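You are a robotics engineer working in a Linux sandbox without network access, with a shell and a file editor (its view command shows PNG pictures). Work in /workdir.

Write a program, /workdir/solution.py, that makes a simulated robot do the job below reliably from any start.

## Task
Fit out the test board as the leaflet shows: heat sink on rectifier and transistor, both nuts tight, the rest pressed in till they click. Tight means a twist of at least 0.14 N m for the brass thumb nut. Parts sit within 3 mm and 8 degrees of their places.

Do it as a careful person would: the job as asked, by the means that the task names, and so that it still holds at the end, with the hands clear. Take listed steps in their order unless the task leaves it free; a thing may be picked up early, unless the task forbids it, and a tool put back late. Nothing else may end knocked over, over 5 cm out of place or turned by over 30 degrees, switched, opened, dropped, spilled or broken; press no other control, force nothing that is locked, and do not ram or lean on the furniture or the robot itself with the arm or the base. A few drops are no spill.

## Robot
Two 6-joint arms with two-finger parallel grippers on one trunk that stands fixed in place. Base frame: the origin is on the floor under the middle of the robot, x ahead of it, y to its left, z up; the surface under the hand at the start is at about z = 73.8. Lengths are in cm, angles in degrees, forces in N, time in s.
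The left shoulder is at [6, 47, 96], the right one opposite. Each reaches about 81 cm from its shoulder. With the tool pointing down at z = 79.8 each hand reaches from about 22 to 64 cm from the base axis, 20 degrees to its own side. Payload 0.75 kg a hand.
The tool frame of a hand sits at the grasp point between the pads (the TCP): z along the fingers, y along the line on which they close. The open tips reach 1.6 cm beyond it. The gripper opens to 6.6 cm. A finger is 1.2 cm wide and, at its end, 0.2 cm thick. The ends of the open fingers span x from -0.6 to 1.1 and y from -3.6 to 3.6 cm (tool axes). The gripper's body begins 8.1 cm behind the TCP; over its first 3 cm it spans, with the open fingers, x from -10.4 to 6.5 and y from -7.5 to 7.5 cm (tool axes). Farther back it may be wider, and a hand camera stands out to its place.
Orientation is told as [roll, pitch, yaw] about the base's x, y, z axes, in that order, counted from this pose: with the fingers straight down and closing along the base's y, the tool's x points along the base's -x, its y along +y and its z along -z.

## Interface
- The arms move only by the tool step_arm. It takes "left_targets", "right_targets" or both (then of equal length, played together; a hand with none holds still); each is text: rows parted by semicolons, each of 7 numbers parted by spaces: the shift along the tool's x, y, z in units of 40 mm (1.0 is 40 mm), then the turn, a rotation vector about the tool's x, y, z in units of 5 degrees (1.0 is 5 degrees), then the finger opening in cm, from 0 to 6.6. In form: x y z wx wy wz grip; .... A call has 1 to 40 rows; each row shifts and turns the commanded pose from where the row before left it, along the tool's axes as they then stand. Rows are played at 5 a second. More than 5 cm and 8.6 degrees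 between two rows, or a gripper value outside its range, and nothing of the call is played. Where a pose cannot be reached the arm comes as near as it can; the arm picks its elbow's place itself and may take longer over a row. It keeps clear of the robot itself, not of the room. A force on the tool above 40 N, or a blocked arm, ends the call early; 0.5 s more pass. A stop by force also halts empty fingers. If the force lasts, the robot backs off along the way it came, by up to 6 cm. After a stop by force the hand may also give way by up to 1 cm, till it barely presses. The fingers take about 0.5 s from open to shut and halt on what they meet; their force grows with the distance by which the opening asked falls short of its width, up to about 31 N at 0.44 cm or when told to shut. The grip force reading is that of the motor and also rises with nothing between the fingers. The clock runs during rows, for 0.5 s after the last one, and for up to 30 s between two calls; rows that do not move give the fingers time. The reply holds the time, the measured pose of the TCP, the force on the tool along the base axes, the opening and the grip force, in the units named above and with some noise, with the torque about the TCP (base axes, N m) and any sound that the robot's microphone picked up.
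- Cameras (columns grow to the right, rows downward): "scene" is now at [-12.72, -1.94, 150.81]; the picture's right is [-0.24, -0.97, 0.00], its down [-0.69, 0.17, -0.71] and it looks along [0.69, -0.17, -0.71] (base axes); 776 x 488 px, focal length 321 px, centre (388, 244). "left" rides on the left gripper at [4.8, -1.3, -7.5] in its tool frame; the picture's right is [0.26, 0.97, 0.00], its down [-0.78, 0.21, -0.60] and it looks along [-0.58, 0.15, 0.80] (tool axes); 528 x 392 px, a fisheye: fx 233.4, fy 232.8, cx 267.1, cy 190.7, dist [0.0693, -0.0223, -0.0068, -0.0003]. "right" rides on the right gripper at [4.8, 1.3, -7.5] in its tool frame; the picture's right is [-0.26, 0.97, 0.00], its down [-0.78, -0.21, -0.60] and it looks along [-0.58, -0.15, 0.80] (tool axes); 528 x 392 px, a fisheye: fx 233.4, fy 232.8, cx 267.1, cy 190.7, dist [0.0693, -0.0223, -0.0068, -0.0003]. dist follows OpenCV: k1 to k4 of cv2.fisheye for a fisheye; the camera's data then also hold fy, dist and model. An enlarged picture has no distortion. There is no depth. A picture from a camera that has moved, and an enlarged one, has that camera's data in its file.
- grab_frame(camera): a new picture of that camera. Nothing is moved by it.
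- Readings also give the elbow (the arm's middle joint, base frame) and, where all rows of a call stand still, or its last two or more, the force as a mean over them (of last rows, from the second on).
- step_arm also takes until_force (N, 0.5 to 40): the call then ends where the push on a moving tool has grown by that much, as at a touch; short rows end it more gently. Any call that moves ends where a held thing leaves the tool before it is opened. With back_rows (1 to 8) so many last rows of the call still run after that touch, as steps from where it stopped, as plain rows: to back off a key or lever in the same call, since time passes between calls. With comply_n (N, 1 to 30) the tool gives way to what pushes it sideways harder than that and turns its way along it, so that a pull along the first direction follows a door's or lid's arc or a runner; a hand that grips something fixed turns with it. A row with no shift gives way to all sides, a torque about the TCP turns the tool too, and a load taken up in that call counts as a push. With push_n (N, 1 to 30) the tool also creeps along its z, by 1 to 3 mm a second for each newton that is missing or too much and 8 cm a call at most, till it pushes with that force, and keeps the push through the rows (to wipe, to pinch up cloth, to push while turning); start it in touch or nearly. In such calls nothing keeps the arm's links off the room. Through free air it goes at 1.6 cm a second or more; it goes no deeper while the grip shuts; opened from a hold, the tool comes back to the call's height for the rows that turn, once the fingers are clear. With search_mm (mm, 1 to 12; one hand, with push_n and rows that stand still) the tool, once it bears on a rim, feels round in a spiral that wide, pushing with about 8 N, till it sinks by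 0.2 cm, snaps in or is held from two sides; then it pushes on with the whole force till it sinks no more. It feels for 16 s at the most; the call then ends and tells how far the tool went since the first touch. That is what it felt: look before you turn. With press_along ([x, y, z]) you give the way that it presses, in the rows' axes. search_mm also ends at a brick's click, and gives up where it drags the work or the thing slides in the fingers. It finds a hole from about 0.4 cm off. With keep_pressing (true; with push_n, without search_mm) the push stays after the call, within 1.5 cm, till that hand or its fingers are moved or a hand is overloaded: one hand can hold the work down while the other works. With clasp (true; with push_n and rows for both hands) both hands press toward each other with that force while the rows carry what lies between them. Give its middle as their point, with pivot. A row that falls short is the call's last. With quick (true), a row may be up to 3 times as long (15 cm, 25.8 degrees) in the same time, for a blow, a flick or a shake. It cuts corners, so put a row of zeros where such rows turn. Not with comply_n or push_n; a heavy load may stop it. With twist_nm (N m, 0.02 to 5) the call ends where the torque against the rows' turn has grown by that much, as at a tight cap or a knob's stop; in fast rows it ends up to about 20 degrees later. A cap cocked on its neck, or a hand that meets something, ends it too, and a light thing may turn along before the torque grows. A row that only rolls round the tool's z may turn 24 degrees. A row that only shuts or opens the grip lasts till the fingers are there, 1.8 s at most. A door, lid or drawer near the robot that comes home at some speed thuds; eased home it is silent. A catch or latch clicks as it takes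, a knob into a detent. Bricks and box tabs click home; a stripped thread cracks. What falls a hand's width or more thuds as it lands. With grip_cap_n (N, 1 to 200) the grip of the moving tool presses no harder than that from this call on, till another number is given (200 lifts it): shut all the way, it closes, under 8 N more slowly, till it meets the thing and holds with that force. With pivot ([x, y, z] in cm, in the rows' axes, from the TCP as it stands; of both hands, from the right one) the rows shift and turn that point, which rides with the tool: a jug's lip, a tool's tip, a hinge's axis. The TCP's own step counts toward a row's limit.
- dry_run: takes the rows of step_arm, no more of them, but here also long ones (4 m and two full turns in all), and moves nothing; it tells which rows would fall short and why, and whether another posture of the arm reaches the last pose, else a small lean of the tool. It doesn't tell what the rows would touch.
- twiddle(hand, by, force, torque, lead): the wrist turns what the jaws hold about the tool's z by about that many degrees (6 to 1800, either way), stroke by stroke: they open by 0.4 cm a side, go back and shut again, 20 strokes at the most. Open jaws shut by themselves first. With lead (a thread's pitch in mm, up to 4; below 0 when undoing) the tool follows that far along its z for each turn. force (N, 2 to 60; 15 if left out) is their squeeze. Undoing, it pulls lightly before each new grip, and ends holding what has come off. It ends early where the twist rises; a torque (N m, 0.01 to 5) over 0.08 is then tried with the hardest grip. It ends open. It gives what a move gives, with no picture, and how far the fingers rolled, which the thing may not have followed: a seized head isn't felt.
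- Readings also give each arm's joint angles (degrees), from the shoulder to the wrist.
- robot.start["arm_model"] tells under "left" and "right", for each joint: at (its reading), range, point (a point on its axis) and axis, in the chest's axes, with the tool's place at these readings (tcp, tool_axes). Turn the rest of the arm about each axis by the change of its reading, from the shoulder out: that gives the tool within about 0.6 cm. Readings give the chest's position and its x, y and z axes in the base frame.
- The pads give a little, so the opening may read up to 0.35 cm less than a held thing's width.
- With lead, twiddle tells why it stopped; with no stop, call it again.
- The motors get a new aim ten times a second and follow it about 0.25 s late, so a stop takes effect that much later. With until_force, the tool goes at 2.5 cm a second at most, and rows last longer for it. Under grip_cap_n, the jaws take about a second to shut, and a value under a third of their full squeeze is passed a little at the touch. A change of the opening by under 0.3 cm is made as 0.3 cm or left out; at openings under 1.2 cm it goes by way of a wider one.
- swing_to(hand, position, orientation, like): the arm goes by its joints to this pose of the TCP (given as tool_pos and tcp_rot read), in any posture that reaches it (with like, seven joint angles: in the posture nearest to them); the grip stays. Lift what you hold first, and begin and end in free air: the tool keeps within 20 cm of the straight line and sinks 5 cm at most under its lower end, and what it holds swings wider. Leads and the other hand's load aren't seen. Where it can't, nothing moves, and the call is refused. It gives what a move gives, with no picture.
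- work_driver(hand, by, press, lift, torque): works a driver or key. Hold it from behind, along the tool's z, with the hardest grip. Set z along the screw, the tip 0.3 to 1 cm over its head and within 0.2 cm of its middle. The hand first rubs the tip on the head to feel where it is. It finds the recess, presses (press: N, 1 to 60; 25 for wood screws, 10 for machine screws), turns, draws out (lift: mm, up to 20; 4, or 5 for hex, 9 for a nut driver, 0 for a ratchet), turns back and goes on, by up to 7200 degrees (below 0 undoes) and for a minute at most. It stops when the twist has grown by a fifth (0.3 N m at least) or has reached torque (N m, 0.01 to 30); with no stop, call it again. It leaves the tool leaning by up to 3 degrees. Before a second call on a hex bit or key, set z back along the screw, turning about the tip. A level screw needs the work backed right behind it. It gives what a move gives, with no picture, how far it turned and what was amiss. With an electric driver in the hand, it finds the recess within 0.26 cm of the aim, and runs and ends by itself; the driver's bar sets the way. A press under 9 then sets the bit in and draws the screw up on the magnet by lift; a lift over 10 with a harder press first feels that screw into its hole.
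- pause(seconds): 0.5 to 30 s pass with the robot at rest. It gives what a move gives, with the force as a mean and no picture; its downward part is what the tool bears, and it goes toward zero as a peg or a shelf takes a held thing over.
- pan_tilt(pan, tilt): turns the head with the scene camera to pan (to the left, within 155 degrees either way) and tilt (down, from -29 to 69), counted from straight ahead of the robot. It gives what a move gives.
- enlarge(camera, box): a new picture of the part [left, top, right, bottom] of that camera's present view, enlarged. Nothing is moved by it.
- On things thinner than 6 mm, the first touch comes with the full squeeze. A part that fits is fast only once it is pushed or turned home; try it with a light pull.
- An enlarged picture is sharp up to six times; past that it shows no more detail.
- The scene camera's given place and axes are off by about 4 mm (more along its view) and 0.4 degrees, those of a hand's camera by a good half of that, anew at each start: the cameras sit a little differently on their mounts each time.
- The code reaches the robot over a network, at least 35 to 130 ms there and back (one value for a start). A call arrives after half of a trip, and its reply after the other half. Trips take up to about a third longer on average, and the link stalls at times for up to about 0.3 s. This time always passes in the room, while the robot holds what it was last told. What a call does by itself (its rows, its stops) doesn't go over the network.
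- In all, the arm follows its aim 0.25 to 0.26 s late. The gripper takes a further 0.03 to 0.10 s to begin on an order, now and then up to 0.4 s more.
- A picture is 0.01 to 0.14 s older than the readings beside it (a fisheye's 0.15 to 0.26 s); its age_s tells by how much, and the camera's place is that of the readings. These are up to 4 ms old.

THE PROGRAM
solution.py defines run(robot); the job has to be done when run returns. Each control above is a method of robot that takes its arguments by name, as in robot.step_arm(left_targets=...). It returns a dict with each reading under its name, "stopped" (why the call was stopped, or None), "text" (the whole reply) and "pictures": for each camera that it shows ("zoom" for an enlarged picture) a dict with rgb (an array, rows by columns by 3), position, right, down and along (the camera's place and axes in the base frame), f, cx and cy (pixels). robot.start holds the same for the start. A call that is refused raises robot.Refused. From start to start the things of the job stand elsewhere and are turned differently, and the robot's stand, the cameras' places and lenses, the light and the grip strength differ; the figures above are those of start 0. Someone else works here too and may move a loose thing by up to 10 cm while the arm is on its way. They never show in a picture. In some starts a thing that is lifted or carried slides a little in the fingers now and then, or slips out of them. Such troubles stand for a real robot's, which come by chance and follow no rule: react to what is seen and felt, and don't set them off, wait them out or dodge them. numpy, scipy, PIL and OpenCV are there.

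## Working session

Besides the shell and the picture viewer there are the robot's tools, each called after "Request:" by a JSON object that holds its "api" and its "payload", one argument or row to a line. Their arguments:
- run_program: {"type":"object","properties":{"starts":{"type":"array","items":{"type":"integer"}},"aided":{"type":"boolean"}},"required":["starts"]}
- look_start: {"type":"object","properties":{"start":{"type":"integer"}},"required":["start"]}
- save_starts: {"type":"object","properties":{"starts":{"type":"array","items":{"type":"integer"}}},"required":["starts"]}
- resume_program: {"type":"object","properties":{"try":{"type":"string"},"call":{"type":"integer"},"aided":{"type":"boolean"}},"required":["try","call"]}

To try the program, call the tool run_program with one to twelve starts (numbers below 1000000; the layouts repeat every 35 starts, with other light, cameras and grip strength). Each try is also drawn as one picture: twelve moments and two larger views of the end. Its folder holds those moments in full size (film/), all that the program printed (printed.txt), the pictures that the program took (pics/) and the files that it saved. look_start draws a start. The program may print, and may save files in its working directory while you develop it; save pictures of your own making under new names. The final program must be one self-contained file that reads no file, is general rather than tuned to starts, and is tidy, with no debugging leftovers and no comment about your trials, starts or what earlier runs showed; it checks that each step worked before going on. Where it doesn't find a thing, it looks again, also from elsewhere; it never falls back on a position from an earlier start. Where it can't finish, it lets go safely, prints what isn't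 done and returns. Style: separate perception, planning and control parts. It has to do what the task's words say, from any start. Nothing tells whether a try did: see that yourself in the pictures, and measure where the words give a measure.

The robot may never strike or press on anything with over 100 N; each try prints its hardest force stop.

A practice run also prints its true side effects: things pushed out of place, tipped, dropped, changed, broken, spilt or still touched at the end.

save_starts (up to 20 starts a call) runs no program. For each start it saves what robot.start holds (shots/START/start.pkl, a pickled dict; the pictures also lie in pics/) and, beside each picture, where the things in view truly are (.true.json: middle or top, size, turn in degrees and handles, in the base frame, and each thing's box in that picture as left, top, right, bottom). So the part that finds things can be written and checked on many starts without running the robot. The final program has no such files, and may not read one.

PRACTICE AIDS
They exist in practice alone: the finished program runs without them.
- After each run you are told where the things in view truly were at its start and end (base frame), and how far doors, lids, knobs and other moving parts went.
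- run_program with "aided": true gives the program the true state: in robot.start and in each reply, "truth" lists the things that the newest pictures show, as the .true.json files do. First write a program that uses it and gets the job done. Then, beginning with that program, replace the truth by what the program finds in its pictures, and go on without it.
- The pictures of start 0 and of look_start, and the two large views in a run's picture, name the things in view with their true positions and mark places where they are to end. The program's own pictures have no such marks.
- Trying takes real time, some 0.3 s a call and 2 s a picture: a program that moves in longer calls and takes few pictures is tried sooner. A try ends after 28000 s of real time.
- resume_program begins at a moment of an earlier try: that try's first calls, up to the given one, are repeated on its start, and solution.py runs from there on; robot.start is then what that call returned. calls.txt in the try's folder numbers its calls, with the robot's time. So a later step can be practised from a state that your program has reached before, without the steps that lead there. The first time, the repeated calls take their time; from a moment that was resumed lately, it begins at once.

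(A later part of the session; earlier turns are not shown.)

```bash
cd /workdir; cat src/g_find.py src/j_arm.py
```

```text
# =============================================================================================
# Perception: finding parts
# =============================================================================================

def ramp(value, low, high):
    return np.clip((value - low) / (high - low), 0, 1)


class Features:
    """Edge directions and colour likeness of a view, at a coarse scale around a point."""

    PIXELS_PER_CM, PAD = 16, 150

    def __init__(self, view, point):
        self.view = view
        self.zoom = min(1.0, self.PIXELS_PER_CM * norm(point - view.eye) / view.focal[0])
        image = cv2.resize(view.image, None, fx=self.zoom, fy=self.zoom, interpolation=cv2.INTER_AREA)
        tones = np.log(image + 25.0)
        gx, gy = (cv2.Sobel(tones, cv2.CV_32F, dx, 1 - dx, scale=1 / 8) for dx in (1, 0))
        xx, yy, xy = (cv2.GaussianBlur(product.sum(2), (0, 0), 1.0) for product in (gx * gx, gy * gy, gx * gy))
        self.stride = image.shape[1] + 2 * self.PAD
        edges = (xx - yy + 2j * xy) / (xx + yy + 0.02 ** 2)
        self.edges, self.busy = self.padded(edges), self.padded(cv2.blur(np.abs(edges) ** 2, (71, 71)))
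        self.hue, saturation, self.value = cv2.split(cv2.cvtColor(image, cv2.COLOR_RGB2HSV))
        self.saturation = saturation * self.value / (self.value + 15)
        self.likenesses = {}

    def padded(self, image):
        return np.pad(image, self.PAD).ravel()

    def likeness(self, colour):
        """How well each pixel could be of that colour, in whatever light."""
        if colour not in self.likenesses:
            hue, saturation, value = cv2.cvtColor(np.float32([[colour]]), cv2.COLOR_RGB2HSV)[0, 0]
            if saturation > 0.2:
                like = np.exp(-0.5 * (wrapped(self.hue - hue) / 13) ** 2) * ramp(self.saturation / saturation, 0.3, 0.7)
            else:
                like = ramp(self.value, 150, 95) if value < 100 else ramp(self.value, 45, 90)
                like = like * ramp(self.saturation, 0.35, 0.2)
            self.likenesses[colour] = self.padded(like.astype(np.float32))
        return self.likenesses[colour]

    def places(self, points):
        """Where points lie in the padded maps."""
        pixels = np.clip(self.view.project(points), 0, self.view.size - 1)
        return np.rint((pixels + 0.5) * self.zoom - 0.5 + self.PAD).astype(int) @ (1, self.stride)

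    def match(self, kind, T, centres):
        """How well a part turned like T, with its middle at each of the centres, explains the picture."""
        view, centre = self.view, apply(T, kind.middle)
        eye, origin = apply(inverse(T), view.eye), view.project(centre)
        bases = self.places(centres)

        def gathered(image, points):
            offsets = np.rint((view.project(points) - origin) * self.zoom).clip(2 - self.PAD, self.PAD - 2)
            return image[(offsets.astype(int) @ (1, self.stride))[:, None] + bases]

        index, points, across, outline = kind.coarse.seen_from(eye)
        points = apply(T, points)
        free = view.unblocked(points)
        if free.sum() < 8:
            return np.zeros(len(centres))
        index, points, across, outline = index[free], points[free], across[free], outline[free]
        along = (view.project(points + 0.01 * kind.coarse.tangents[index] @ T[:3, :3].T) - view.project(points))
        along = along @ (1, -1j)
        weights = kind.coarse.lengths[index] * np.abs(along) * np.where(outline, 1.0, 0.5)
        phases = -along ** 2 / np.maximum(np.abs(along), 1e-9) ** 2
        edges = ((weights * phases / weights.sum()).astype(np.complex64) @ gathered(self.edges, points)).real
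        inside, count = 0.0, 1e-6
        for colour, spots in kind.coloured_spots(eye):
            spots = apply(T, spots)
            likes = gathered(self.likeness(colour), spots[view.unblocked(spots)])
            inside, count = inside + likes.sum(0), count + len(likes)
        ring = (points + 0.25 * across @ T[:3, :3].T)[outline][::2]
        outside = gathered(self.likeness(kind.colour), ring).sum(0) / max(len(ring), 1)
        return np.maximum(edges, 0) * (0.15 + 0.85 * inside / count) * (1 - kind.bleed * outside)


def grid(reach, step, axes=np.eye(3)[:2]):
    """Shifts within a square around nothing, along two axes."""
    steps = np.arange(-round(reach / step), round(reach / step) + 1) * step
    return np.array(list(itertools.product(steps, repeat=2))) @ axes


def best_matches(features, kind, poses, shifts, count=1, apart=0.4):
    """The best among shifted copies of some poses, with their scores; no two lie close together."""
    centres = apply(poses[0], kind.middle) + shifts
    scores = np.array([features.match(kind, T, apply(T, kind.middle) + shifts) for T in poses])
    best, found = scores.max(0), []
    while len(found) < count and best.max() > 0:
        i = best.argmax()
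        found.append((shifted(poses[scores[:, i].argmax()], shifts[i]), best[i]))
        best[np.linalg.norm(centres - centres[i], axis=1) < apart] = 0
    return found


def turned(T, point, axis, angles):
    """Copies of a pose turned about a line through a point."""
    return [pose(None, point) @ pose(from_rotvec(axis * angle)) @ shifted(T, -point) for angle in angles]


def refined(features, kind, T, reach=0.4, tilt=3.0):
    """The sighting of a part that lies near T, in about the same way."""
    view, sighting = features.view, Sighting(kind, T, Fit(T), 0.0)
    for start, _ in best_matches(features, kind, turned(T, apply(T, kind.middle), UP, (0, -4, 4, -8, 8)),
                                 grid(reach, 0.08), 2, 0.25):
        fit = fit_shape([view], kind.shape, start, (1, 1, 0.12, tilt, tilt, 8), (0.25, 0.18, 0.12, 0.08, 0.05),
                        pivot=apply(start, kind.middle))
        score = features.match(kind, fit.pose, apply(fit.pose, kind.middle)[None])[0]
        if score * fit.support > sighting.merit:
            sighting = Sighting(kind, fit.pose, fit, score * fit.support)
    return sighting


class Sighting:
    def __init__(self, kind, T, fit, merit):
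        self.kind, self.pose, self.fit, self.merit = kind, T, fit, merit
        self.centre = apply(T, kind.middle)


def candidates(features, kind, spots, height, anyhow):
    """Rough poses, with their scores, at which a part may rest on a level top near some spots."""
    centres = np.c_[spots, np.full(len(spots), height + kind.size.min() / 2)]
    likeness = features.likeness(kind.colour)
    keep = np.max([likeness[features.places(centres + by)] for by in grid(0.5, 0.5)[::2]], 0) > 0.5
    keep &= features.busy[features.places(centres)] > 0.05
    if not keep.any():
        return []
    anchor = centres[keep].mean(0)
    poses = [shifted(T, np.r_[anchor[:2], height]) for T, usual in WAYS_TO_LIE[kind] if usual or anyhow]
    return best_matches(features, kind, poses, centres[keep] - anchor, 3, 1.5)


def search_area(views, kind, low, high, allowed, count, height=TABLE_HEIGHT - 0.1, anyhow=False):
    """The best sightings of a kind of part between two corners on the table, at the allowed spots."""
    found = []
    for window in itertools.product(*(np.array_split(np.arange(a, b, 0.22), math.ceil((b - a) / 10))
                                      for a, b in zip(low, high))):
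        spots = np.stack(np.meshgrid(*window), -1).reshape(-1, 2)
        spots = spots[allowed(spots)]
        above = np.c_[spots, np.full(len(spots), height + 1.0)]
        view = max(views, key=lambda view: sum(view.shows(above[::23], border).sum() for border in (5, 25, 50)))
        spots = spots[view.shows(above, 8)]
        if len(spots):
            found += [(score, T, view) for T, score in candidates(view.features, kind, spots, height, anyhow)]
    sightings, tried = [], []
    for score, T, view in sorted(found, key=lambda entry: -entry[0]):
        centre = apply(T, kind.middle)
        if score > 0.15 and len(tried) < count and all(norm(centre - other) > 1.2 for other in tried):
            tried.append(centre)
            sightings.append(refined(view.features, kind, T))
    return sightings


def marking(view, kind, T, normal):
    """How much print or lid a face of a part shows, and how squarely and sharply the view sees that face."""
    axis = int(np.abs(normal).argmax())
    spans = kind.size * ((0.75, 0.55, 0.6) if kind.folds else (0.45, 0.45, 0.45))
    steps = [np.arange(-span / 2, span / 2, 0.04) for span in np.delete(spans, axis)]
    plane = np.stack(np.meshgrid(*steps), -1) @ np.delete(np.eye(3), axis, 0)
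    points = apply(T, plane + kind.middle + normal * kind.size / 2)
    ray = view.eye - points.mean((0, 1))
    facing = unit(ray) @ T[:3, :3] @ normal
    if facing < 0.15 or view.shows(points[::3, ::3].reshape(-1, 3)).mean() < 0.9:
        return 0.0, 0.0
    sharpness = facing * view.focal[0] / norm(ray)
    if kind.lid:
        return 1 - view.features.likeness(kind.colour)[view.features.places(points)].mean(), sharpness
    tones = cv2.GaussianBlur(np.log(sample(view.image, view.project(points)) + 25.0), (0, 0), 0.8)
    return np.sqrt(((tones - cv2.GaussianBlur(tones, (0, 0), 4.0)) ** 2).mean()), sharpness


# =============================================================================================
# Control: one arm
# =============================================================================================

class Arm:
    """Moves an arm by rows, leading each joint by what friction, weight and a wanted push take away.

    What is still missed at the end of a free move goes into a bias, which holds near that place.
    """

    PLAY = np.array([0.28, 0.77, 0.40, 0.12, 0.13, 0.30])
    SAG = np.array([0.0, 0.16, 0.15, 0.8, 0.5, 0.0])
    GIVE = np.array([1.33, 0.216, 0.252, 5.5, 1.54, 5.5])

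    def __init__(self, robot, rig, hand):
        self.robot, self.hand = robot, hand
        self.chain, self.nominal = rig.chains[hand], rig.nominal[hand]
        self.opening = FULL_OPENING
        self.bias, self.doubt = np.zeros(6), 3.0
        self.sounds = []
        self.read(robot.start)
        self.command = self.nominal.forward(self.q)

    def read(self, reply):
        self.reply = reply
        self.q = self.nominal.joints(read_tool(reply, self.hand), read_joints(reply, self.hand))
        self.width = reply[self.hand + "_width"]
        self.force = np.array(reply[self.hand + "_ft_force"])

    @property
    def tool(self):
        return self.chain.forward(self.q)

    def aim(self, q, way=0.0, load=0.0):
        """The command that takes the joints to q, coming this way (per joint 1, -1, or 0 to rest there)."""
        aim = q + way * self.PLAY - self.SAG * self.chain.weight(q) + self.GIVE * load
        return nudged(self.nominal.forward(np.clip(aim, self.nominal.low, self.nominal.high)), self.bias)

    def swing(self, q):
        """A move by the joints through free air, after which the commanded pose is known exactly."""
        self.bias, self.doubt = np.zeros(6), 3.0
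        T = self.aim(q)
        angles = Rotation.from_matrix(T[:3, :3] @ TOOL_DOWN).as_euler("xyz", degrees=True)
        self.read(self.robot.swing_to(hand=self.hand, position=T[:3, 3].tolist(), orientation=angles.tolist(),
                                      like=np.insert(q, 2, 0.0).tolist()))
        self.command = T

    def play(self, aims, openings=None, **options):
        """Sends commanded poses as rows. False if the robot stopped them."""
        openings = [self.opening] * len(aims) if openings is None else openings
        rows, last = [], self.command
        for aim, opening in zip(aims, openings):
            start, step = last, difference(aim, last)
            count = 1 + int(max(norm(step[:3]) / 4.6, norm(step[3:]) / 8.2))
            for i in range(count):
                between = nudged(start, step * (i + 1) / count)
                relative = inverse(last) @ between
                rows.append((between, np.r_[relative[:3, 3] / 4, to_rotvec(relative[:3, :3]) / 5, opening]))
                last = between
        for first in range(0, len(rows), 40):
            batch = rows[first:first + 40]
            text = ";".join(" ".join("%.5f" % value for value in row) for _, row in batch)
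            self.read(self.robot.step_arm(**{self.hand + "_targets": text}, **options))
            self.command, self.opening = batch[-1][0], batch[-1][1][6]
            if self.reply["stopped"]:
                self.command = self.nominal.forward(self.q)
                return False
        return True

    def aims(self, path, loads=None):
        """Commands for joint postures, one a row, each with the torques that the joints are to give."""
        aims, last, way = [], self.q, np.zeros(6)
        for i, q in enumerate(path):
            moving = np.abs(q - last) > 0.03
            way, last = np.where(moving, np.sign(q - last), way), np.where(moving, q, last)
            aims.append(self.aim(q, way, 0.0 if loads is None else loads[i]))
        return aims

    def follow(self, path, free=True, **options):
        """Goes through joint postures and comes to rest at the last; free tells that it touches nothing there."""
        goal = self.nominal.forward(path[-1])
        change = difference(goal, self.nominal.forward(self.q))
        distance = norm(change[:3]) + norm(change[3:]) / 3
        self.bias *= max(0.0, 1 - distance / 60)
        self.doubt = min(3.0, self.doubt + 0.03 + (distance / 12) ** 2)
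        aims = self.aims(path)
        moved = self.play(aims + aims[-1:] * 2 + [self.aim(path[-1])], **options)
        if moved and free:
            gain = self.doubt / (self.doubt + 1)
            self.bias += gain * np.clip(difference(goal, self.nominal.forward(self.q)), -0.6, 0.6)
            self.doubt *= 1 - gain
        return moved

    def line(self, *poses, step=0.5):
        """Postures along straight ways through tool poses."""
        tools, start = [], self.tool
        for T in poses:
            change = difference(T, start)
            count = max(1, math.ceil(max(norm(change[:3]), norm(change[3:]) / 4) / step))
            tools += [nudged(start, change * (i + 1) / count) for i in range(count)]
            start = T
        return self.chain.posture(np.array(tools))

    def hold(self, rows, opening=None, **options):
        """Rows that stand still, to give the fingers time or to hear what follows."""
        return self.play([self.command] * rows, None if opening is None else [opening] * rows, **options)
```

```bash
cd /workdir; cat src/h_plan.py dev/harness.py
```

```text
# =============================================================================================
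# Planning: free space, grasps and regrasps
# =============================================================================================

def skin(solids, spacing):
    """Points spread over the faces of solids."""
    points = []
    for solid in solids:
        for a, b, c in solid.corners[solid.hull.simplices]:
            count = math.ceil(max(norm(b - a), norm(c - a), norm(c - b)) / spacing * 2)
            points += [a + (b - a) * i / count + (c - a) * j / count
                       for i in range(count + 1) for j in range(count + 1 - i)]
    points = np.array(points)
    _, first = np.unique(np.floor(points / spacing), axis=0, return_index=True)
    return np.vstack([points[first]] + [solid.corners for solid in solids])


BLADE_POINTS = skin(FINGERS[1][:1], 0.3)
BLADE_POINTS = BLADE_POINTS[BLADE_POINTS[:, 2] > -2.5]
FINGER_POINTS = np.vstack([BLADE_POINTS, skin(FINGERS[1], 1.0)])
PALM_POINTS = skin(PALM + [LENS], 1.5)


def finger_points(opening, points=FINGER_POINTS):
    points = points + (0.0, opening / 2, 0.0)
    return np.vstack([points, points * (1, -1, 1)])


class Terrain:
    """The height of everything on the table, seen from above."""

    CELL, LOW, HIGH = 0.1, np.array([0.0, -80.0]), np.array([90.0, 70.0])

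    def __init__(self, board, parts, floor=TABLE_HEIGHT):
        self.heights = np.full(np.round((self.HIGH - self.LOW) / self.CELL).astype(int), floor, np.float32)
        self.widened = {}
        bodies = [apply(board, body.corners) for body in BOARD_BODIES]
        bodies += [apply(part.pose, solid.corners) for part in parts for solid in part.kind.solids]
        for corners in sorted(bodies, key=lambda corners: corners[:, 2].max()):
            outline = cv2.convexHull(np.int32((corners[:, 1::-1] - self.LOW[::-1]) / self.CELL * 16))
            cv2.fillConvexPoly(self.heights, outline, max(float(corners[:, 2].max()), floor), cv2.LINE_8, 4)
        self.heights[:round(DECK_FRONT / self.CELL)] = DECK_HEIGHT
        behind = self.heights[round((board[0, 3] + CLUTTER_BEHIND) / self.CELL):]
        behind[:] = np.minimum(BOARD_HEIGHT + CLUTTER_SLOPE * self.CELL * np.arange(len(behind)), CLUTTER_HEIGHT)[:, None]

    def over(self, points, margin):
        """How far points lie above everything within a margin around them, less that margin."""
        if margin not in self.widened:
            cells = 2 * round(margin / self.CELL) + 1
            form = cv2.MORPH_ELLIPSE if margin < 1 else cv2.MORPH_RECT
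            self.widened[margin] = cv2.dilate(self.heights, cv2.getStructuringElement(form, (cells, cells)))
        cells = np.rint((points[..., :2] - self.LOW) / self.CELL).astype(int)
        cells = np.clip(cells, 0, np.array(self.heights.shape) - 1)
        return points[..., 2] - self.widened[margin][cells[..., 0], cells[..., 1]] - margin

    def crowding(self, tools, opening):
        """A cost for how near the gripper comes to things at each tool pose; infinite if it touches."""
        fingers, palm = apply_each(tools, finger_points(opening)), apply_each(tools, PALM_POINTS)
        cost = np.zeros(len(tools))
        for points, margin, price in ((fingers, 0.0, np.inf), (fingers, 0.1, 0.8), (fingers, 0.2, 0.25),
                                      (fingers, 0.4, 0.1), (palm, 0.3, np.inf), (palm, 0.8, 0.4)):
            cost[self.over(points, margin).min(1) < 0] += price
        return cost


class Grasps:
    """All ways to hold a kind of part: the tool's poses in the part's frame, widths and costs."""

    def __init__(self, kind):
        found = []
        for height, x, y, cost in kind.grips:
            across, width = unit((x, y, 0.0)), 2 * math.hypot(x, y)
            blades = finger_points(width + 0.1, BLADE_POINTS)
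            for angle, side in itertools.product(range(-180, 180, 5), (1, -1)):
                along = from_rotvec(across * angle) @ -UP
                rot = np.column_stack([np.cross(side * across, along), side * across, along])
                tool = pose(rot, UP * height + 0.08 * along - rot @ TIP)
                if all(solid.depth(apply(tool, blades)).min() > 0 for solid in kind.solids):
                    found.append((tool, width, cost))
        self.tools, self.widths, self.costs = (np.array(column) for column in zip(*found))


class Transfer:
    """One carry: which hand takes a part at which pose, how, and the pose at which it sets it down."""

    def __init__(self, hand, grasp, width, start, end):
        self.hand, self.grasp, self.width, self.start, self.end = hand, grasp, width, start, end


class Planner:
    """Finds the cheapest series of carries, by way of the table where one grasp won't do."""

    ROOM_TO_PICK, ROOM_TO_FREE = 0.9, 0.5
    CARRY_COST = 1.5

    def __init__(self, rig):
        self.rig = rig
        self.grasps = {}

    def strain(self, hand, tools, pressing):
        """A cost for leaning far and for nearing the joints' limits; infinite if out of reach."""
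        chain = self.rig.chains[hand]
        q = chain.posture(tools)
        room = chain.room(q)
        lean = np.degrees(np.arccos(np.clip(-tools[..., 2, 2], -1, 1)))
        cost = (lean / 70) ** 2 + np.maximum(0, 1 - room / (12 if pressing else 7)) ** 2 * 2
        return np.where((room > 0.0) & (lean < 64), cost, np.inf)

    def options(self, kind, poses, terrain, spare, pressing=False):
        """Cost of each grasp by each hand at each pose of a part, and the like pose that gives it."""
        grasps = self.grasps[kind]
        tools = poses[:, None, None] @ kind.alike[:, None] @ grasps.tools
        costs = np.stack([self.strain(hand, tools, pressing) for hand in HANDS], 1)
        lowest = apply_each(tools[..., 2:3, :][..., [0, 0, 0], :], KEEL)[..., 0].min(-1)
        costs[np.broadcast_to((lowest < TABLE_HEIGHT)[:, None], costs.shape)] = np.inf
        if terrain is not None:
            for width in np.unique(grasps.widths):
                chosen = np.isfinite(costs).any(1) & (grasps.widths == width)
                crowding = np.zeros(chosen.shape)
                crowding[chosen] = terrain.crowding(tools[chosen], min(width + spare, FULL_OPENING))
                costs += crowding[:, None]
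        if pressing:
            sight = unit(TIP - self.rig.mounts["left"][:3, 3] * (1, 0, 1))
            costs += (0.5 * (1 + tools[..., 2, :3] @ sight) ** 2)[:, None]
        return costs.min(2), costs.argmin(2)

    def staging_poses(self, kind, terrain):
        """Poses at which a part might be set down for another grasp, at the roomiest spots near the board."""
        board = self.rig.board[:3, 3]
        taken = (terrain.heights > terrain.heights.min() + 0.4).astype(np.uint8)
        free = cv2.distanceTransform(1 - taken, cv2.DIST_L2, 5) * terrain.CELL
        spots = []
        for y_from, y_to in ((-26, -10), (-10, 10), (10, 22)):
            xs, ys = np.meshgrid(board[0] + np.arange(-17.5, -2, 0.5), board[1] + np.arange(y_from, y_to, 0.5))
            cells = np.rint((np.stack([xs, ys]) - terrain.LOW[:, None, None]) / terrain.CELL).astype(int)
            merit = np.minimum(free[cells[0], cells[1]], norm(kind.size) / 2 + 3.0) - 0.02 * np.abs(ys)
            best = np.unravel_index(merit.argmax(), merit.shape)
            if free[tuple(cells[:, best[0], best[1]])] > norm(kind.size) / 2 + 0.6:
                spots.append((xs[best], ys[best], TABLE_HEIGHT))
        rests = [rest for rest in RESTS[kind] if rest[2, 2] > 0.9 or rest is RESTS[kind][0]]
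        return np.array([pose(turn("z", yaw), spot) @ rest for spot in spots for rest in rests
                         for yaw in (range(0, 360, 15) if kind.folds or rest[2, 2] < 0.9 else [0])])

    def first_transfer(self, part, goal, others, shunned=()):
        """The first carry on the best way of a part to a goal pose; None if there is no way."""
        kind = part.kind
        if kind not in self.grasps:
            self.grasps[kind] = Grasps(kind)
        grasps = self.grasps[kind]
        bottom = apply(part.pose, kind.corners)[:, 2].min()
        around = Terrain(self.rig.board, others, float(np.clip(bottom, TABLE_HEIGHT - 0.3, TABLE_HEIGHT)))
        terrain = Terrain(self.rig.board, others)
        here, here_alike = self.options(kind, part.pose[None], around, self.ROOM_TO_PICK)
        there, _ = self.options(kind, goal[None], terrain, self.ROOM_TO_FREE, True)
        poses, ends, end_alike, onward = goal[None], there, _, np.zeros(1)
        carry = grasps.costs + self.CARRY_COST
        if (here + there + carry).min() > 2 * self.CARRY_COST + 0.3:
            stages = self.staging_poses(kind, terrain)
            if len(stages):
                costs, alike = self.options(kind, stages, terrain, self.ROOM_TO_PICK)
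                rest = (costs + there + carry).min((1, 2))
                for _ in range(2):
                    rest = np.minimum(rest, (costs + carry + (costs + rest[:, None, None]).min(0)).min((1, 2)))
                poses, ends = np.concatenate([poses, stages]), np.concatenate([ends, costs])
                end_alike, onward = np.concatenate([end_alike, alike]), np.r_[onward, rest]
        total = here + ends + carry + onward[:, None, None]
        end, hand, grasp = np.unravel_index(total.argmin(), total.shape)
        if not np.isfinite(total.min()):
            return None
        transfer = Transfer(HANDS[hand], grasps.tools[grasp], grasps.widths[grasp],
                            part.pose @ kind.alike[here_alike[0, hand, grasp]],
                            poses[end] @ kind.alike[end_alike[end, hand, grasp]])
        transfer.final, transfer.cost = end == 0, total.min()
        return transfer


def route(chain, q, goal, terrain, points, margin=1.2):
    """Postures from q to a goal posture: straight up, over all that is in the way, and straight down.

    points, in the tool frame, are kept clear of the terrain. None if the arm can't rise high enough.
    """
    ends = [chain.forward(q), chain.forward(goal)]
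    count = 3 + int(max(np.abs(goal - q).max() / 5, norm(ends[1][:3, 3] - ends[0][:3, 3]) / 2.5))
    shares = (1 - np.cos(np.linspace(0, np.pi, count))) / 2
    tools = np.array([chain.forward(q + share * (goal - q)) for share in shares])
    lifts = np.maximum(0, -terrain.over(apply_each(tools, points), margin).min(1))
    lifts = np.max([np.pad(lifts, 2, "edge")[i:i + count] for i in range(5)], 0)
    lifts = np.max(lifts - 0.8 * np.abs(np.subtract.outer(range(count), range(count))), 1)
    rising, sinking = (np.linspace(0, lift, 1 + math.ceil(lift / 0.9))[:-1] for lift in lifts[[0, -1]])
    tools = np.array([shifted(ends[0], UP * lift) for lift in rising[1:]]
                     + [shifted(T, UP * lift) for T, lift in zip(tools, lifts)]
                     + [shifted(ends[1], UP * lift) for lift in sinking[::-1]])
    return tools, chain.posture(tools)


KEEL = Solid(np.vstack([solid.corners for solid in PALM + [LENS]])).corners
import pickle,os,sys,time
np.set_printoptions(suppress=True,linewidth=200,precision=2)
class Tap:
    """logs every call"""
    def __init__(s,robot): s._r=robot; s.start=robot.start; s.Refused=robot.Refused; s.n=0; s.truth={}; s.last=robot.start; s.note(robot.start)
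    def note(s,r):
        s.now=r.get('truth') or []
        for x in s.now: s.truth.setdefault(x['name'],[]); s.truth[x['name']]=[y for y in s.truth[x['name']] if norm(np.subtract(y['centre'],x['centre']))>2]+[x]
    def __getattr__(s,name):
        def call(**kw):
            r=getattr(s._r,name)(**kw); s.n+=1; s.note(r)
            if 'left_tool_pos' in r:
                s.last=r
                ex=[l for l in r['text'].split('\n') if l and not l.startswith(('left_','right_','clock','chest','head','left joints','right joints'))]
                if ex or r['stopped']: print('  [%d %s]'%(s.n,name),r['stopped'] or '',' '.join(ex)[:300])
            return r
        return call
NAMES={'bridge rectifier':'rectifier','power transistor':'transistor','long heat sink':'heat sink','choke coil':'choke','black box capacitor':'black capacitor','grey box capacitor':'grey capacitor','small transformer':'transformer','yellow box capacitor':'yellow capacitor','plug-in relay':'relay','blue can capacitor':'blue can','purple can capacitor':'purple can','fuse carrier':'fuse carrier','control card':'control card','round buzzer':'buzzer','brass thumb nut':'nut'}
def true_pose(x,sign=1):
    k=KINDS[NAMES[x['name']]]; R=turn('z',x['yaw'])@turn('x',sign*x['tilt'])
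    return k,pose(R,np.array(x['centre'])-R@k.middle)
def lean_pose(tip,azimuth,lean,flip=False):
    """tool whose fingers point along azimuth, leaning; unflipped has the fisheye on the lower (near) side"""
    R=turn('z',azimuth)@turn('y',-lean)@TOOL_DOWN@turn('z',180*flip)
    return pose(R,np.array(tip)-R@TIP)
class Bench:
    def __init__(s,robot,state=None):
        s.r=Tap(robot); s.views=[]
        if state:
            s.rig,arms,s.r.truth,s.extra=pickle.load(open(state,'rb')) if 0 else s.load(state)
        else: s.rig=Rig(robot.start); s.extra={}
        s.arms={h:Arm(s.r,s.rig,h) for h in HANDS}
        if state:
            for h in HANDS:
                a=s.arms[h]; c,a.opening,x=arms[h]; a.command=c if c.ndim==2 else a.nominal.forward(c)
                if c.ndim==2: a.bias,a.doubt=x
    def load(s,f):
        d=pickle.load(open(f,'rb')); rig=Rig(d['start']); rig.errors,rig.first_guess,rig.sightings=d['rig']
        rig.errors=np.r_[rig.errors,np.zeros(42-len(rig.errors))]; rig.correct_chains()
        s.start0=d['start']; s.r.n=d['n']
        return rig,d['arms'],d['truth'],d['extra']
    def checkpoint(s,name):
        pickle.dump(dict(start=getattr(s,'start0',s.r.start),rig=(s.rig.errors,s.rig.first_guess,s.rig.sightings),arms={h:(a.command,a.opening,(a.bias,a.doubt)) for h,a in s.arms.items()},truth=s.r.truth,extra=s.extra,n=s.r.n),open(name+'.pkl','wb'))
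        print('checkpoint',name,'call',s.r.n)
    def look(s,h,P=None,size=None,tag=''):
        if P is None: pic=s.r.grab_frame(camera=h)['pictures'][h]
        else:
            st=getattr(s,'start0',s.r.start)
            v=View(s.extra['scene'] if h=='scene' else st['pictures'][h]); v.pose=s.rig.camera(h,v.pose if h=='scene' else s.arms[h].q)
            u=v.project(P); half=size/2/norm(P-v.eye)*v.focal[0]; hw=np.array([half*(1.59 if h=='scene' else 1),half])
            hw=np.minimum(hw,v.size[1]/2-1) if h!='scene' else hw
            u=np.clip(u,hw,v.size-hw)
            pic=s.r.enlarge(camera=h,box=[int(x) for x in np.r_[u-hw,u+hw]])['pictures']['zoom']; pic['box']=np.r_[u-hw,u+hw]
        v=s.rig.view(pic,h,None if h=='scene' else s.arms[h].q)
        if h!='scene':
            a=s.arms[h]; T=a.tool
            v.blockers=[(T@pose(None,[0,k*a.width/2,0]),FINGERS[k],.12) for k in (1,-1)]
        s.views.append((tag,h,pic,None if h=='scene' else s.arms[h].q,None if h=='scene' else s.arms[h].width,s.r.now))
        return v
    def save(s): pickle.dump(s.views,open('views.pkl','wb'))
    def go(s,h,T,z=88,grip=None):
        a=s.arms[h]; q1=a.chain.solve(T,-1)
        assert q1 is not None,(h,T[:3,3],a.chain.posture(T))
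        q0=a.q; n=int(max(np.abs(q1-q0).max()/5,norm(T[:3,3]-a.tool[:3,3])/2.5))+2; path=[]
        h0,h1=a.tool[2,3],T[2,3]
        for i,q in enumerate(np.linspace(q0,q1,n+1)[1:]):
            U=a.chain.forward(q); want=min(z,h0+2*(i+1),h1+2*(n-1-i))
            if U[2,3]<want:
                q2=a.chain.solve(shifted(U,UP*(want-U[2,3])),-1); q=q if q2 is None else q2
            path.append(q)
        if grip is not None: a.opening=grip
        a.follow(path)
    def board_view(s,h,T=None,size=24,rough=False):
        P=s.rig.board[:3,3]; v=s.look(h,P,size,'board'); T=s.rig.board
        if rough: T=search_board(v,T,(4,4),range(-9,10)); T=fit_shape([v],BOARD_SHAPE,T,[1,1,.05,.5,.5,5],(.5,.4,.3,.3)).pose
        f=fit_shape([v],BOARD_SHAPE,T,[1,1,1,5,5,5],(.4,.3,.3,.2,.2,.12,.08,.05,.05))
        if f.support<.5: print('board',h,difference(f.pose,s.rig.board),round(f.support,2),round(f.length))
        if f.support>.45: s.rig.add(v,f); s.rig.solve()
    def calibrate(s):
        v=s.rig.view(s.r.start['pictures']['scene'],'scene')
        s.rig.first_guess=search_board(v,pose(turn('z',-90),[52,5,BOARD_HEIGHT]),(20,14),range(-9,10,3))
        for h,y in zip(HANDS,(44,-44)): s.arms[h].swing(s.arms[h].chain.solve(pose(TOOL_DOWN,[30,y,106])))
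        s.head=s.r.pan_tilt(pan=math.degrees(math.atan2(s.rig.board[1,3]-9,s.rig.board[0,3])),tilt=53); s.scene=s.r.grab_frame(camera='scene')['pictures']['scene']; s.extra['scene']=s.scene
        s.board_view('scene',rough=True,size=22)
        P=s.rig.board[:3,3]
        for h,y in zip(HANDS,(44,-44)):
            a=s.arms[h]; az=math.degrees(math.atan2(*(P-a.chain.shoulder)[1::-1])); first=True
            for dist,pol,da,roll in ((26,45,0,0),(42,58,0,0),(19,25,0,0),(22,40,35,-40),(22,40,-35,40),(20,50,0,80),(24,30,0,165),(20,50,0,-80)):
                d=turn('z',az+da)@turn('y',-pol)@-UP
                R=turn('z',az+da)@turn('y',-pol)@TOOL_DOWN@turn('z',roll)@turn('y',30)
                T=pose(R,P-d*dist-R@s.rig.mount(h)[:3,3]); q=a.chain.solve(T,3)
                if q is None: continue
                s.go(h,T,86); s.board_view(h,rough=first or len(s.rig.sightings)<14); first=False
            s.go(h,pose(TOOL_DOWN,[30,y,106]))
        print(s.rig.board[:3,3],len(s.rig.sightings))
    # ---- first skills, with the truth as a first guess
    def parts(s):
        if 'parts' not in s.extra:
            s.extra['parts']=[(k.name,T) for k,T in (true_pose(x) for n,l in s.r.truth.items() for x in l if n in NAMES)]
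        if not hasattr(s,'_p'): s._p=[Part(KINDS[n],T) for n,T in s.extra['parts']]
        return s._p
    def cp(s,name):
        s.extra['parts']=[(p.kind.name,p.pose) for p in s.parts()]; s.checkpoint(name); s.save()
    def travel(s,h,T,skip=None,held=None,opening=None):
        a=s.arms[h]; q=a.chain.solve(T,-1); assert q is not None,a.chain.posture(T)
        pts=np.vstack([finger_points(a.width),finger_points(opening or a.width),PALM_POINTS]+([apply(held,skin(skip.kind.solids,.5))] if held is not None else []))
        tools,path=route(a.chain,a.q,q,Terrain(s.rig.board,[p for p in s.parts() if p is not skip or held is None]),pts)
        assert np.isfinite(path).all()
        if np.abs(np.diff(path,axis=0)).max()>25: print('jump',np.abs(np.diff(path,axis=0)).max(0))
        if opening is not None: a.opening=opening
        return a.follow(path)
    def block(s,v,skip=()):
        v.blockers+=[(p.pose,p.kind.solids,.05) for p in s.parts() if p not in skip and norm(p.centre-v.eye)<30]
        return v
    def locate(s,h,p,wide=True):
        v=s.block(s.look(h,p.centre,norm(p.kind.size)+3.5,'hover'),[p]); best=None
        for d in ([(x,y,0) for x in(-.5,0,.5) for y in (-.5,0,.5)] if wide else [(0,0,0)]):
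            T0=p.pose.copy()
            f=fit_shape([v],p.kind.shape,shifted(T0,d),[1,1,.06 if wide else .3,.7 if wide else 4,.7 if wide else 4,10],(.4,.3,.2,.12,.08,.05),pivot=p.centre)
            if best is None or f.support>best.support: best=f
        print('  locate',p.kind.name,difference(best.pose,p.pose),round(best.support,2)); p.pose=best.pose
    def held_fit(s,v,h,p,rel):
        a=s.arms[h]; c=pose(None,p.kind.middle)
        f=fit_shape([v.within(a.chain.forward(v.reading))],p.kind.shape,rel,[.08,.2,.08,.5,.8,2],(.3,.2,.12,.08,.05,.05),pivot=TIP)
        print('  in hand',difference(f.pose,rel),round(f.support,2),round(f.length,1)); return f.pose
    def pick(s,p,tr):
        h=tr.hand; a=s.arms[h]; alike=inverse(p.pose)@tr.start; T=tr.start@tr.grasp
        up=apply(p.pose,p.kind.corners)[:,2].max()+1.3-apply(T,TIP)[2]
        s.travel(h,shifted(T,UP*up),opening=min(6.6,tr.width+1.0)); s.locate(h,p)
        T=p.pose@alike@tr.grasp; a.follow(a.line(shifted(T,UP*up),T))
        print('  arrive',apply(a.tool,TIP)-apply(T,TIP),difference(a.tool,T)[3:])
        a.hold(5,0); print('  width',a.width,tr.width,a.reply[h+'_grasp_force'])
        rel=inverse(a.tool)@p.pose@alike; rel[1,3]-=apply(rel@tr.grasp,TIP)[1]
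        a.follow(a.line(shifted(a.tool,UP*2.5)))
        v=s.look(h,apply(a.tool@rel,p.kind.middle),norm(p.kind.size)+2.5,'held')
        return s.held_fit(v,h,p,rel)
    def hover(s,h,p,rel,goal,up):
        a=s.arms[h]; s.travel(h,shifted(s.rig.board@goal@inverse(rel),UP*up),p,rel)
        return s.aim(h,p,rel,goal)
    def aim(s,h,p,rel,goal):
        a=s.arms[h]; v=s.block(s.look(h,apply(s.rig.board@goal,p.kind.middle),max(10,norm(p.kind.size)+3),'aim'),[p])
        rel=s.held_fit(v,h,p,rel); v.blockers.append((a.tool@rel,p.kind.solids,.1))
        f=fit_shape([v],BOARD_SHAPE,s.rig.board,[.3,.3,.2,.3,.3,.7],(.4,.3,.2,.12,.08,.05,.05))
        print('  board',difference(f.pose@goal,s.rig.board@goal),round(f.support,2),round(f.length),' part off',difference(a.tool@rel,f.pose@goal))
        return rel,f.pose
    def bring(s,p,at,up,pl):
        """till the part hovers over its place"""
        P=s.parts()
        for _ in range(3):
            tr=pl.first_transfer(p,s.rig.board@pose(None,at),[o for o in P if o is not p]); h=tr.hand; a=s.arms[h]
            print(p.kind.name,h,tr.final,round(tr.cost,2),'lean',round(angle_between((tr.start@tr.grasp)[:3,2],-UP)),round(angle_between((tr.end@tr.grasp)[:3,2],-UP)),'width',tr.width)
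            o=s.arms['left' if h=='right' else 'right']
            if abs(o.tool[1,3])<40: s.travel(o.hand,pose(TOOL_DOWN,[30,44 if h=='right' else -44,102]))
            rel=s.pick(p,tr); s.tr=tr; goal=inverse(s.rig.board)@tr.end
            if tr.final: break
            T=tr.end@inverse(rel); s.travel(h,shifted(T,UP*1),p,rel); a.follow(a.line(shifted(T,-UP*.05),step=.3),False)
            a.hold(4,tr.width+.8); p.pose=tr.end; a.follow(a.line(shifted(a.tool,UP*3)))
        rel,B=s.hover(h,p,rel,goal,up)
        s.extra['job']=(h,P.index(p),rel,B,goal,tr.width)
        return h,rel,B,goal
    def job(s):
        h,i,rel,B,goal,w=s.extra['job']; return h,s.arms[h],s.parts()[i],rel,B,goal,w
    def release(s,h,p,goal,w):
        a=s.arms[h]; a.hold(4,w+.6); a.follow(a.line(shifted(a.tool,UP*3))); p.pose=s.rig.board@goal; s.locate(h,p,False)
    def find(s,name): 
        P=s.parts()
        if name=='nut' and not any(p.kind.name=='nut' for p in P): P+=[Part(*true_pose(x)) for x in s.r.truth['brass thumb nut']]
        return [p for p in P if p.kind.name==name and p.centre[2]<75.6][0]
    def peck(s,h,rel,G,rim,off=(0,0),deep=.4):
        a=s.arms[h]; T=shifted(G@inverse(rel),[*off,0])
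        a.follow(a.line(shifted(a.tool,UP*max(0,rim+.3-difference(a.tool@rel,G)[2])),shifted(T,UP*(rim+.4)),step=.4)); e0=difference(a.tool@rel,G)
        a.follow(a.line(shifted(T,UP*(rim+.25)),shifted(T,UP*(rim-deep)),step=.15),False); e=difference(a.tool@rel,G)
        print('   peck',np.round(off,2),'hover',e0[:3],'end',e,'IN' if e[2]<rim-.2 else ''); return e[2]<rim-.2
    def seat(s,h,rel,G,rim):
        for k in range(6):
            if s.peck(h,rel,G,rim): return True
    def lean_on(s,h,T,force,rows=5,point=TIP,**kw):
        """command pose T with a downward force ramp"""
        a=s.arms[h]; q=a.chain.posture(T); tau=a.chain.torques(q,-UP*force,apply(T,point))
        way=np.sign(a.chain.posture(shifted(T,-UP*.1))-q)
        a.play([a.aim(q,way,tau*min(1,(i+1)/(rows-2))) for i in range(rows)],**kw)
    def peck2(s,h,rel,G,rim,off=(0,0),force=3,deep=.4):
        a=s.arms[h]; T=shifted(G@inverse(rel),[*off,0])
        a.follow(a.line(shifted(a.tool,UP*max(0,rim+.5-difference(a.tool@rel,G)[2])),shifted(T,UP*(rim+.5)),step=.4)); e0=difference(a.tool@rel,G)
        path=a.line(shifted(T,UP*(rim+.3)),shifted(T,UP*(rim-deep)),step=.12); n=len(path); path=np.vstack([path]+[path[-1]]*3)
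        tau=a.chain.torques(path[-1],-UP*force,apply(T,TIP))
        a.play(a.aims(path,[tau*np.clip((i-n+2)/3,0,1) for i in range(len(path))])); e=difference(a.tool@rel,G)
        print('  peck',np.round(off,2),'end',e[:3],'true',s.true(*s.ref) if hasattr(s,'ref') else ''); return e[2]
    def true(s,name,ref):
        l=[x for x in s.r.now if NAMES.get(x['name'])==name]
        if not l: return None
        x=min(l,key=lambda x:norm(np.subtract(x['centre'],ref))); return np.r_[np.subtract(x['centre'],ref),x['yaw'],x['tilt']]
```

View /workdir/start0/pics/000_scene.png

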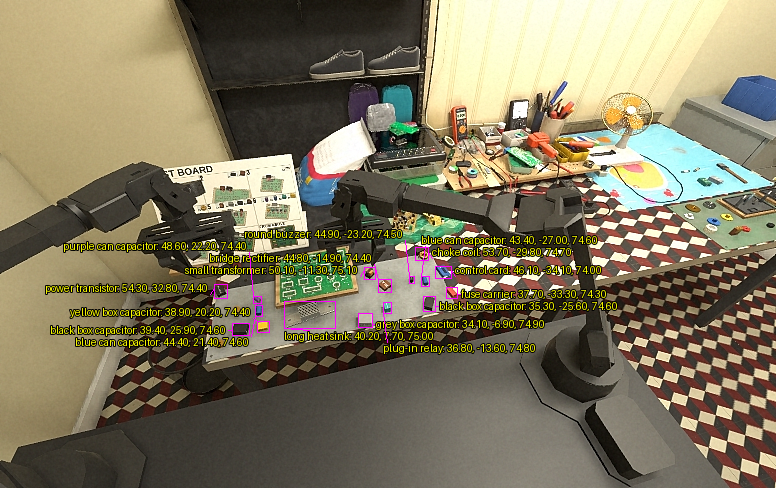

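```bash
cd /workdir; cat dev/lib.py dev/f2.py dev/f3.py dev/mk.sh dev/e11.py dev/r5.py; ls runs pics | head -100
```

```text
import glob,os,pickle,json,time
for _f in sorted(glob.glob('/workdir/src/*.py')):
    exec(compile(open(_f).read(),_f,'exec'))
np.set_printoptions(suppress=True,linewidth=200)
def draw(view,items,sc=2,crop=None):
    im=cv2.resize(np.clip(view.image,0,255).astype(np.uint8),None,fx=sc,fy=sc,interpolation=cv2.INTER_CUBIC)
    for shape,T,col in items:
        i,p,a,o=shape.seen_from(apply(inverse(T),view.eye))
        w=apply(T,p); w=w[view.shows(w)] if len(w) else w
        for u,v in (view.project(w)+0.5)*sc-0.5: cv2.circle(im,(int(u*16),int(v*16)),12,col,-1,cv2.LINE_AA,4)
    return im
def savim(im,f='/workdir/pics/m.png'): cv2.imwrite(f,np.ascontiguousarray(im[...,::-1]))
def tile(ims,cols,size=None):
    if size: ims=[cv2.resize(m,size,interpolation=cv2.INTER_AREA) for m in ims]
    h=max(m.shape[0] for m in ims); w=max(m.shape[1] for m in ims)
    W=np.zeros((h*((len(ims)+cols-1)//cols),w*cols,3),np.uint8)
    for i,m in enumerate(ims): W[(i//cols)*h:(i//cols)*h+m.shape[0],(i%cols)*w:(i%cols)*w+m.shape[1]]=m
    return W
def Q(r,h): return np.delete(np.array(r[h+'_joint angles'],float),2)
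NAMES={'bridge rectifier':'rectifier','power transistor':'transistor','long heat sink':'heat sink','choke coil':'choke','black box capacitor':'black capacitor','grey box capacitor':'grey capacitor','small transformer':'transformer','yellow box capacitor':'yellow capacitor','plug-in relay':'relay','blue can capacitor':'blue can','purple can capacitor':'purple can','fuse carrier':'fuse carrier','control card':'control card','round buzzer':'buzzer','brass thumb nut':'nut'}
def true_pose(x,sign=1):
    k=KINDS[NAMES[x['name']]]; R=turn('z',x['yaw'])@turn('x',sign*x['tilt'])
    return k,pose(R,np.array(x['centre'])-R@k.middle)
def loadrig(s):
    rig=Rig(pickle.load(open(f'/workdir/shots/{s}/start.pkl','rb'))); rig.errors,rig.first_guess=pickle.load(open(f'/workdir/dev/rig{s}.pkl','rb'))
    rig.errors=np.r_[rig.errors,np.zeros(42-len(rig.errors))]; rig.correct_chains()
    return rig
STARTS=[0,1,2,3,7,8,10,11,14,16]
def loadrun(d,cp='cal2'):
    c=pickle.load(open(f'/workdir/runs/{d}/{cp}.pkl','rb')); rig=Rig(c['start']); rig.errors,rig.first_guess,rig.sightings=c['rig']
    rig.errors=np.r_[rig.errors,np.zeros(42-len(rig.errors))]; rig.correct_chains()
    return rig,c
def mkview(rig,rec):
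    tag,h,pic,q,w,now=rec; v=rig.view(pic,h,q)
    if h!='scene':
        T=rig.chains[h].forward(v.reading); v.blockers=[(T@pose(None,[0,k*w/2,0]),FINGERS[k],.12) for k in (1,-1)]
    return v
def loadviews(d): return pickle.load(open(f'/workdir/runs/{d}/views.pkl','rb'))
exec(open('/workdir/dev/lib.py').read())
out=pickle.load(open('/workdir/dev/f1.pkl','rb'))
for k in KINDS.values():
    good=[];bad=[];other=[]
    for s,(S,truth) in out.items():
        for (n,cc) in truth:
            if n==k.name: good.append(max([m for nn,T,m,*_ in S if nn==n and norm(apply(T,k.middle)-cc)<1.3]+[0]))
        for nn,T,m,*_ in S:
            if nn!=k.name: continue
            c=apply(T,k.middle); near=[n for n,cc in truth if norm(c-cc)<(7 if n=='heat sink' else 2.5)]
            if k.name in near: continue
            (other if near else bad).append((round(m,2),s,near[0][:6] if near else tuple(c[:2].round())))
    print('%-16s'%k.name,np.round(sorted(good)[:9],2),'\n      bad',*['%.2f s%d (%d,%d)'%(m,s,*c) for m,s,c in sorted(bad)[::-1][:3]],'other',*['%.2f s%d %s'%x for x in sorted(other)[::-1][:3]])
exec(open('/workdir/dev/lib.py').read())
np.set_printoptions(precision=2)
out=pickle.load(open('/workdir/dev/f1.pkl','rb')); res={}; marks={}; worst=[]
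for s in STARTS:
    rig,c=loadrun(f'012_start{s}'); S,truth=out[s]; V=loadviews(f'012_start{s}')
    SV=[mkview(rig,r) for r in V if r[0]=='survey']
    for v in SV: v.features=Features(v,rig.board[:3,3]-[7,10,0])
    def note(v,k,T,x,tag):
        if k.name in ('heat sink','choke','control card','transformer','nut'): return
        if T[:3,2]@true_pose(x)[1][:3,2]<0: T=T@pose(turn('x',180),k.middle*2)
        for nm,n in (('top',UP),('bot',-UP),('side',np.array([0,1.,0])),('side',np.array([0,-1.,0]))):
            if nm=='side' and not k.folds: continue
            m,sh=marking(v,k,T,n)
            if sh: marks.setdefault((k.name,tag,nm),[]).append((m,sh))
    for (n,cc),x in truth.items():
        k=KINDS[n]; l=[(m,T) for nn,T,m,*_ in S if nn==n and norm(apply(T,k.middle)-cc)<1.3]
        if not l: continue
        T=max(l,key=lambda x:x[0])[1]; P=apply(T,k.middle)
        v=min(SV,key=lambda v:norm(v.project(P)-v.size/2)); note(v,k,T,x,'far')
        for j,r in enumerate(V):
            if r[0]!='part '+n or not any(norm(np.subtract(y['centre'],cc))<.3 for y in r[5]): continue
            v=mkview(rig,r)
            if norm(v.project(P)-v.size/2)>170 or norm(P-v.eye)>20: continue
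            v.features=Features(v,P); t0=time.time(); a=refined(v.features,k,T,1.0); a=refined(v.features,k,a.pose,.2)
            low=apply(a.pose,k.corners)[:,2].min()
            res.setdefault(n,[]).append(np.r_[a.merit,a.centre-P,low-x['foot_top_z'][0],abs(angle_between(a.pose[:3,2],true_pose(x)[1][:3,2])-90)-90]); note(v,k,a.pose,x,'near'); worst.append((a.merit,s,j,n,a.pose))
for n,l in res.items():
    l=np.array(l); print('%-16s'%n,np.sort(l[:,0])[:5],'d',l[:,1:4].std(0),'low %.2f %.2f'%(l[:,4].mean(),l[:,4].std()),'ang',np.sort(-l[:,5])[-4:].round())
for key in sorted(marks):
    l=np.array(marks[key]); o=np.argsort(l[:,0]); o=o[:4] if key[2]=='top' else o[-4:]
    print(*key,len(l),*['%.3f/%d'%tuple(l[i]) for i in o])
worst.sort(key=lambda x:x[0]); ims=[]
for m,s,j,n,T in worst[:12]:
    rig,c=loadrun(f'012_start{s}'); v=mkview(rig,loadviews(f'012_start{s}')[j]); im=draw(v,[(KINDS[n].shape,T,(255,0,0))],.75); cv2.putText(im,'%d %d %.2f'%(s,j,m),(4,14),0,.5,(255,255,0)); ims.append(im)
savim(tile(ims,4))
#!/bin/bash
cd /workdir; cat src/*.py dev/harness.py $1 > solution.py; python3 -m py_compile solution.py
def run(robot):
    b=Bench(robot,'/workdir/runs/012_start14/cal2.pkl'); pl=Planner(b.rig)
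    b.look('scene',b.rig.board[:3,3]+[-14,3,-1],14); b.find('nut')
    try:
        for name,at,fix in LEAFLET[:3]:
            p=b.find(name); big=name=='heat sink'; b.ref=(name,np.array([43.3+at[1],.2-at[0],75.56+at[2]+p.kind.size[2]/2]))
            h,rel,B,goal=b.bring(p,at,2.2 if big else 1.3,pl); a=b.arms[h]; G=B@goal
            for k in range(8):
                if b.peck2(h,rel,G,1.4 if big else .36,deep=1.3 if big else .4)<(.3 if big else .15): break
                if k%2: a.follow(a.line(shifted(G@inverse(rel),UP*2))); rel,B=b.aim(h,p,rel,goal); G=B@goal
            a.follow(a.line(shifted(a.tool,UP*.03)),False)
            b.release(h,p,goal,b.tr.width)
        b.cp('laid')
        p=b.find('nut'); b.bring(p,LEAFLET[3][1],2.0,pl); b.cp('nut')
    finally: b.save()
exec(open('/workdir/dev/lib.py').read())
print(len(FINGER_POINTS),len(PALM_POINTS))
for k in RESTS: print(k.name,[(round(angle_between(T[:3,2],UP)),round(apply(T,k.middle)[2],2)) for T in RESTS[k]])
import sys
for s in map(int,sys.argv[1:]):
    st=pickle.load(open(f'/workdir/shots/{s}/start.pkl','rb')); rig=Rig(st)
    rig.first_guess=search_board(rig.view(st['pictures']['scene'],'scene'),pose(turn('z',-90),[52,5,BOARD_HEIGHT]),(20,14),range(-9,10,3))
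    tr={}
    for c in ('scene','left','right'):
        for x in json.load(open(f'shots/{s}/pics/000_{c}.true.json'))['things']: tr[x['name'],tuple(x['centre'])]=x
    parts=[Part(*true_pose(x)) for x in tr.values() if x['name'] in NAMES]
    pl=Planner(rig); print(s,rig.board[:3,3]); loose=list(parts)
    for name,at,fix in LEAFLET:
        c=[p for p in loose if p.kind.name==name]
        if not c: continue
        p=c[0]; loose.remove(p); goal=rig.board@pose(None,at); out=[]; t=time.time()
        for n in range(4):
            x=pl.first_transfer(p,goal,[o for o in parts if o is not p])
            if x is None: out.append('NONE'); break
            A,B=x.start@x.grasp,x.end@x.grasp
            out.append('%s w%.1f c%.1f lean %d>%d room %d>%d'%(x.hand[0],x.width,x.cost,angle_between(A[:3,2],-UP),angle_between(B[:3,2],-UP),*[rig.chains[x.hand].room(rig.chains[x.hand].posture(T)) for T in (A,B)]))
            p.pose=x.end
            if x.final: break
        p.pose=goal
        print('  ',name.ljust(17),'%.1fs'%(time.time()-t),' | '.join(out))
pics:
leaf.png
m.png
m2.png
ov0.png
ov1.png
p0.png
p1.png
p2.png

runs:
002_start1
003_start0
004_start0
005_start0
006_start0
006_start12
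006_start5
007_start0
008_start0
009_start5
010_start5
011_start5
012_start0
012_start1
012_start10
012_start11
012_start14
012_start16
012_start2
012_start3
012_start7
012_start8
013_start14
014_start14
015_start14
016_start14
017_start14
018_start14
019_start14
020_start14
021_start14
022_start14
023_start14
024_start14
```

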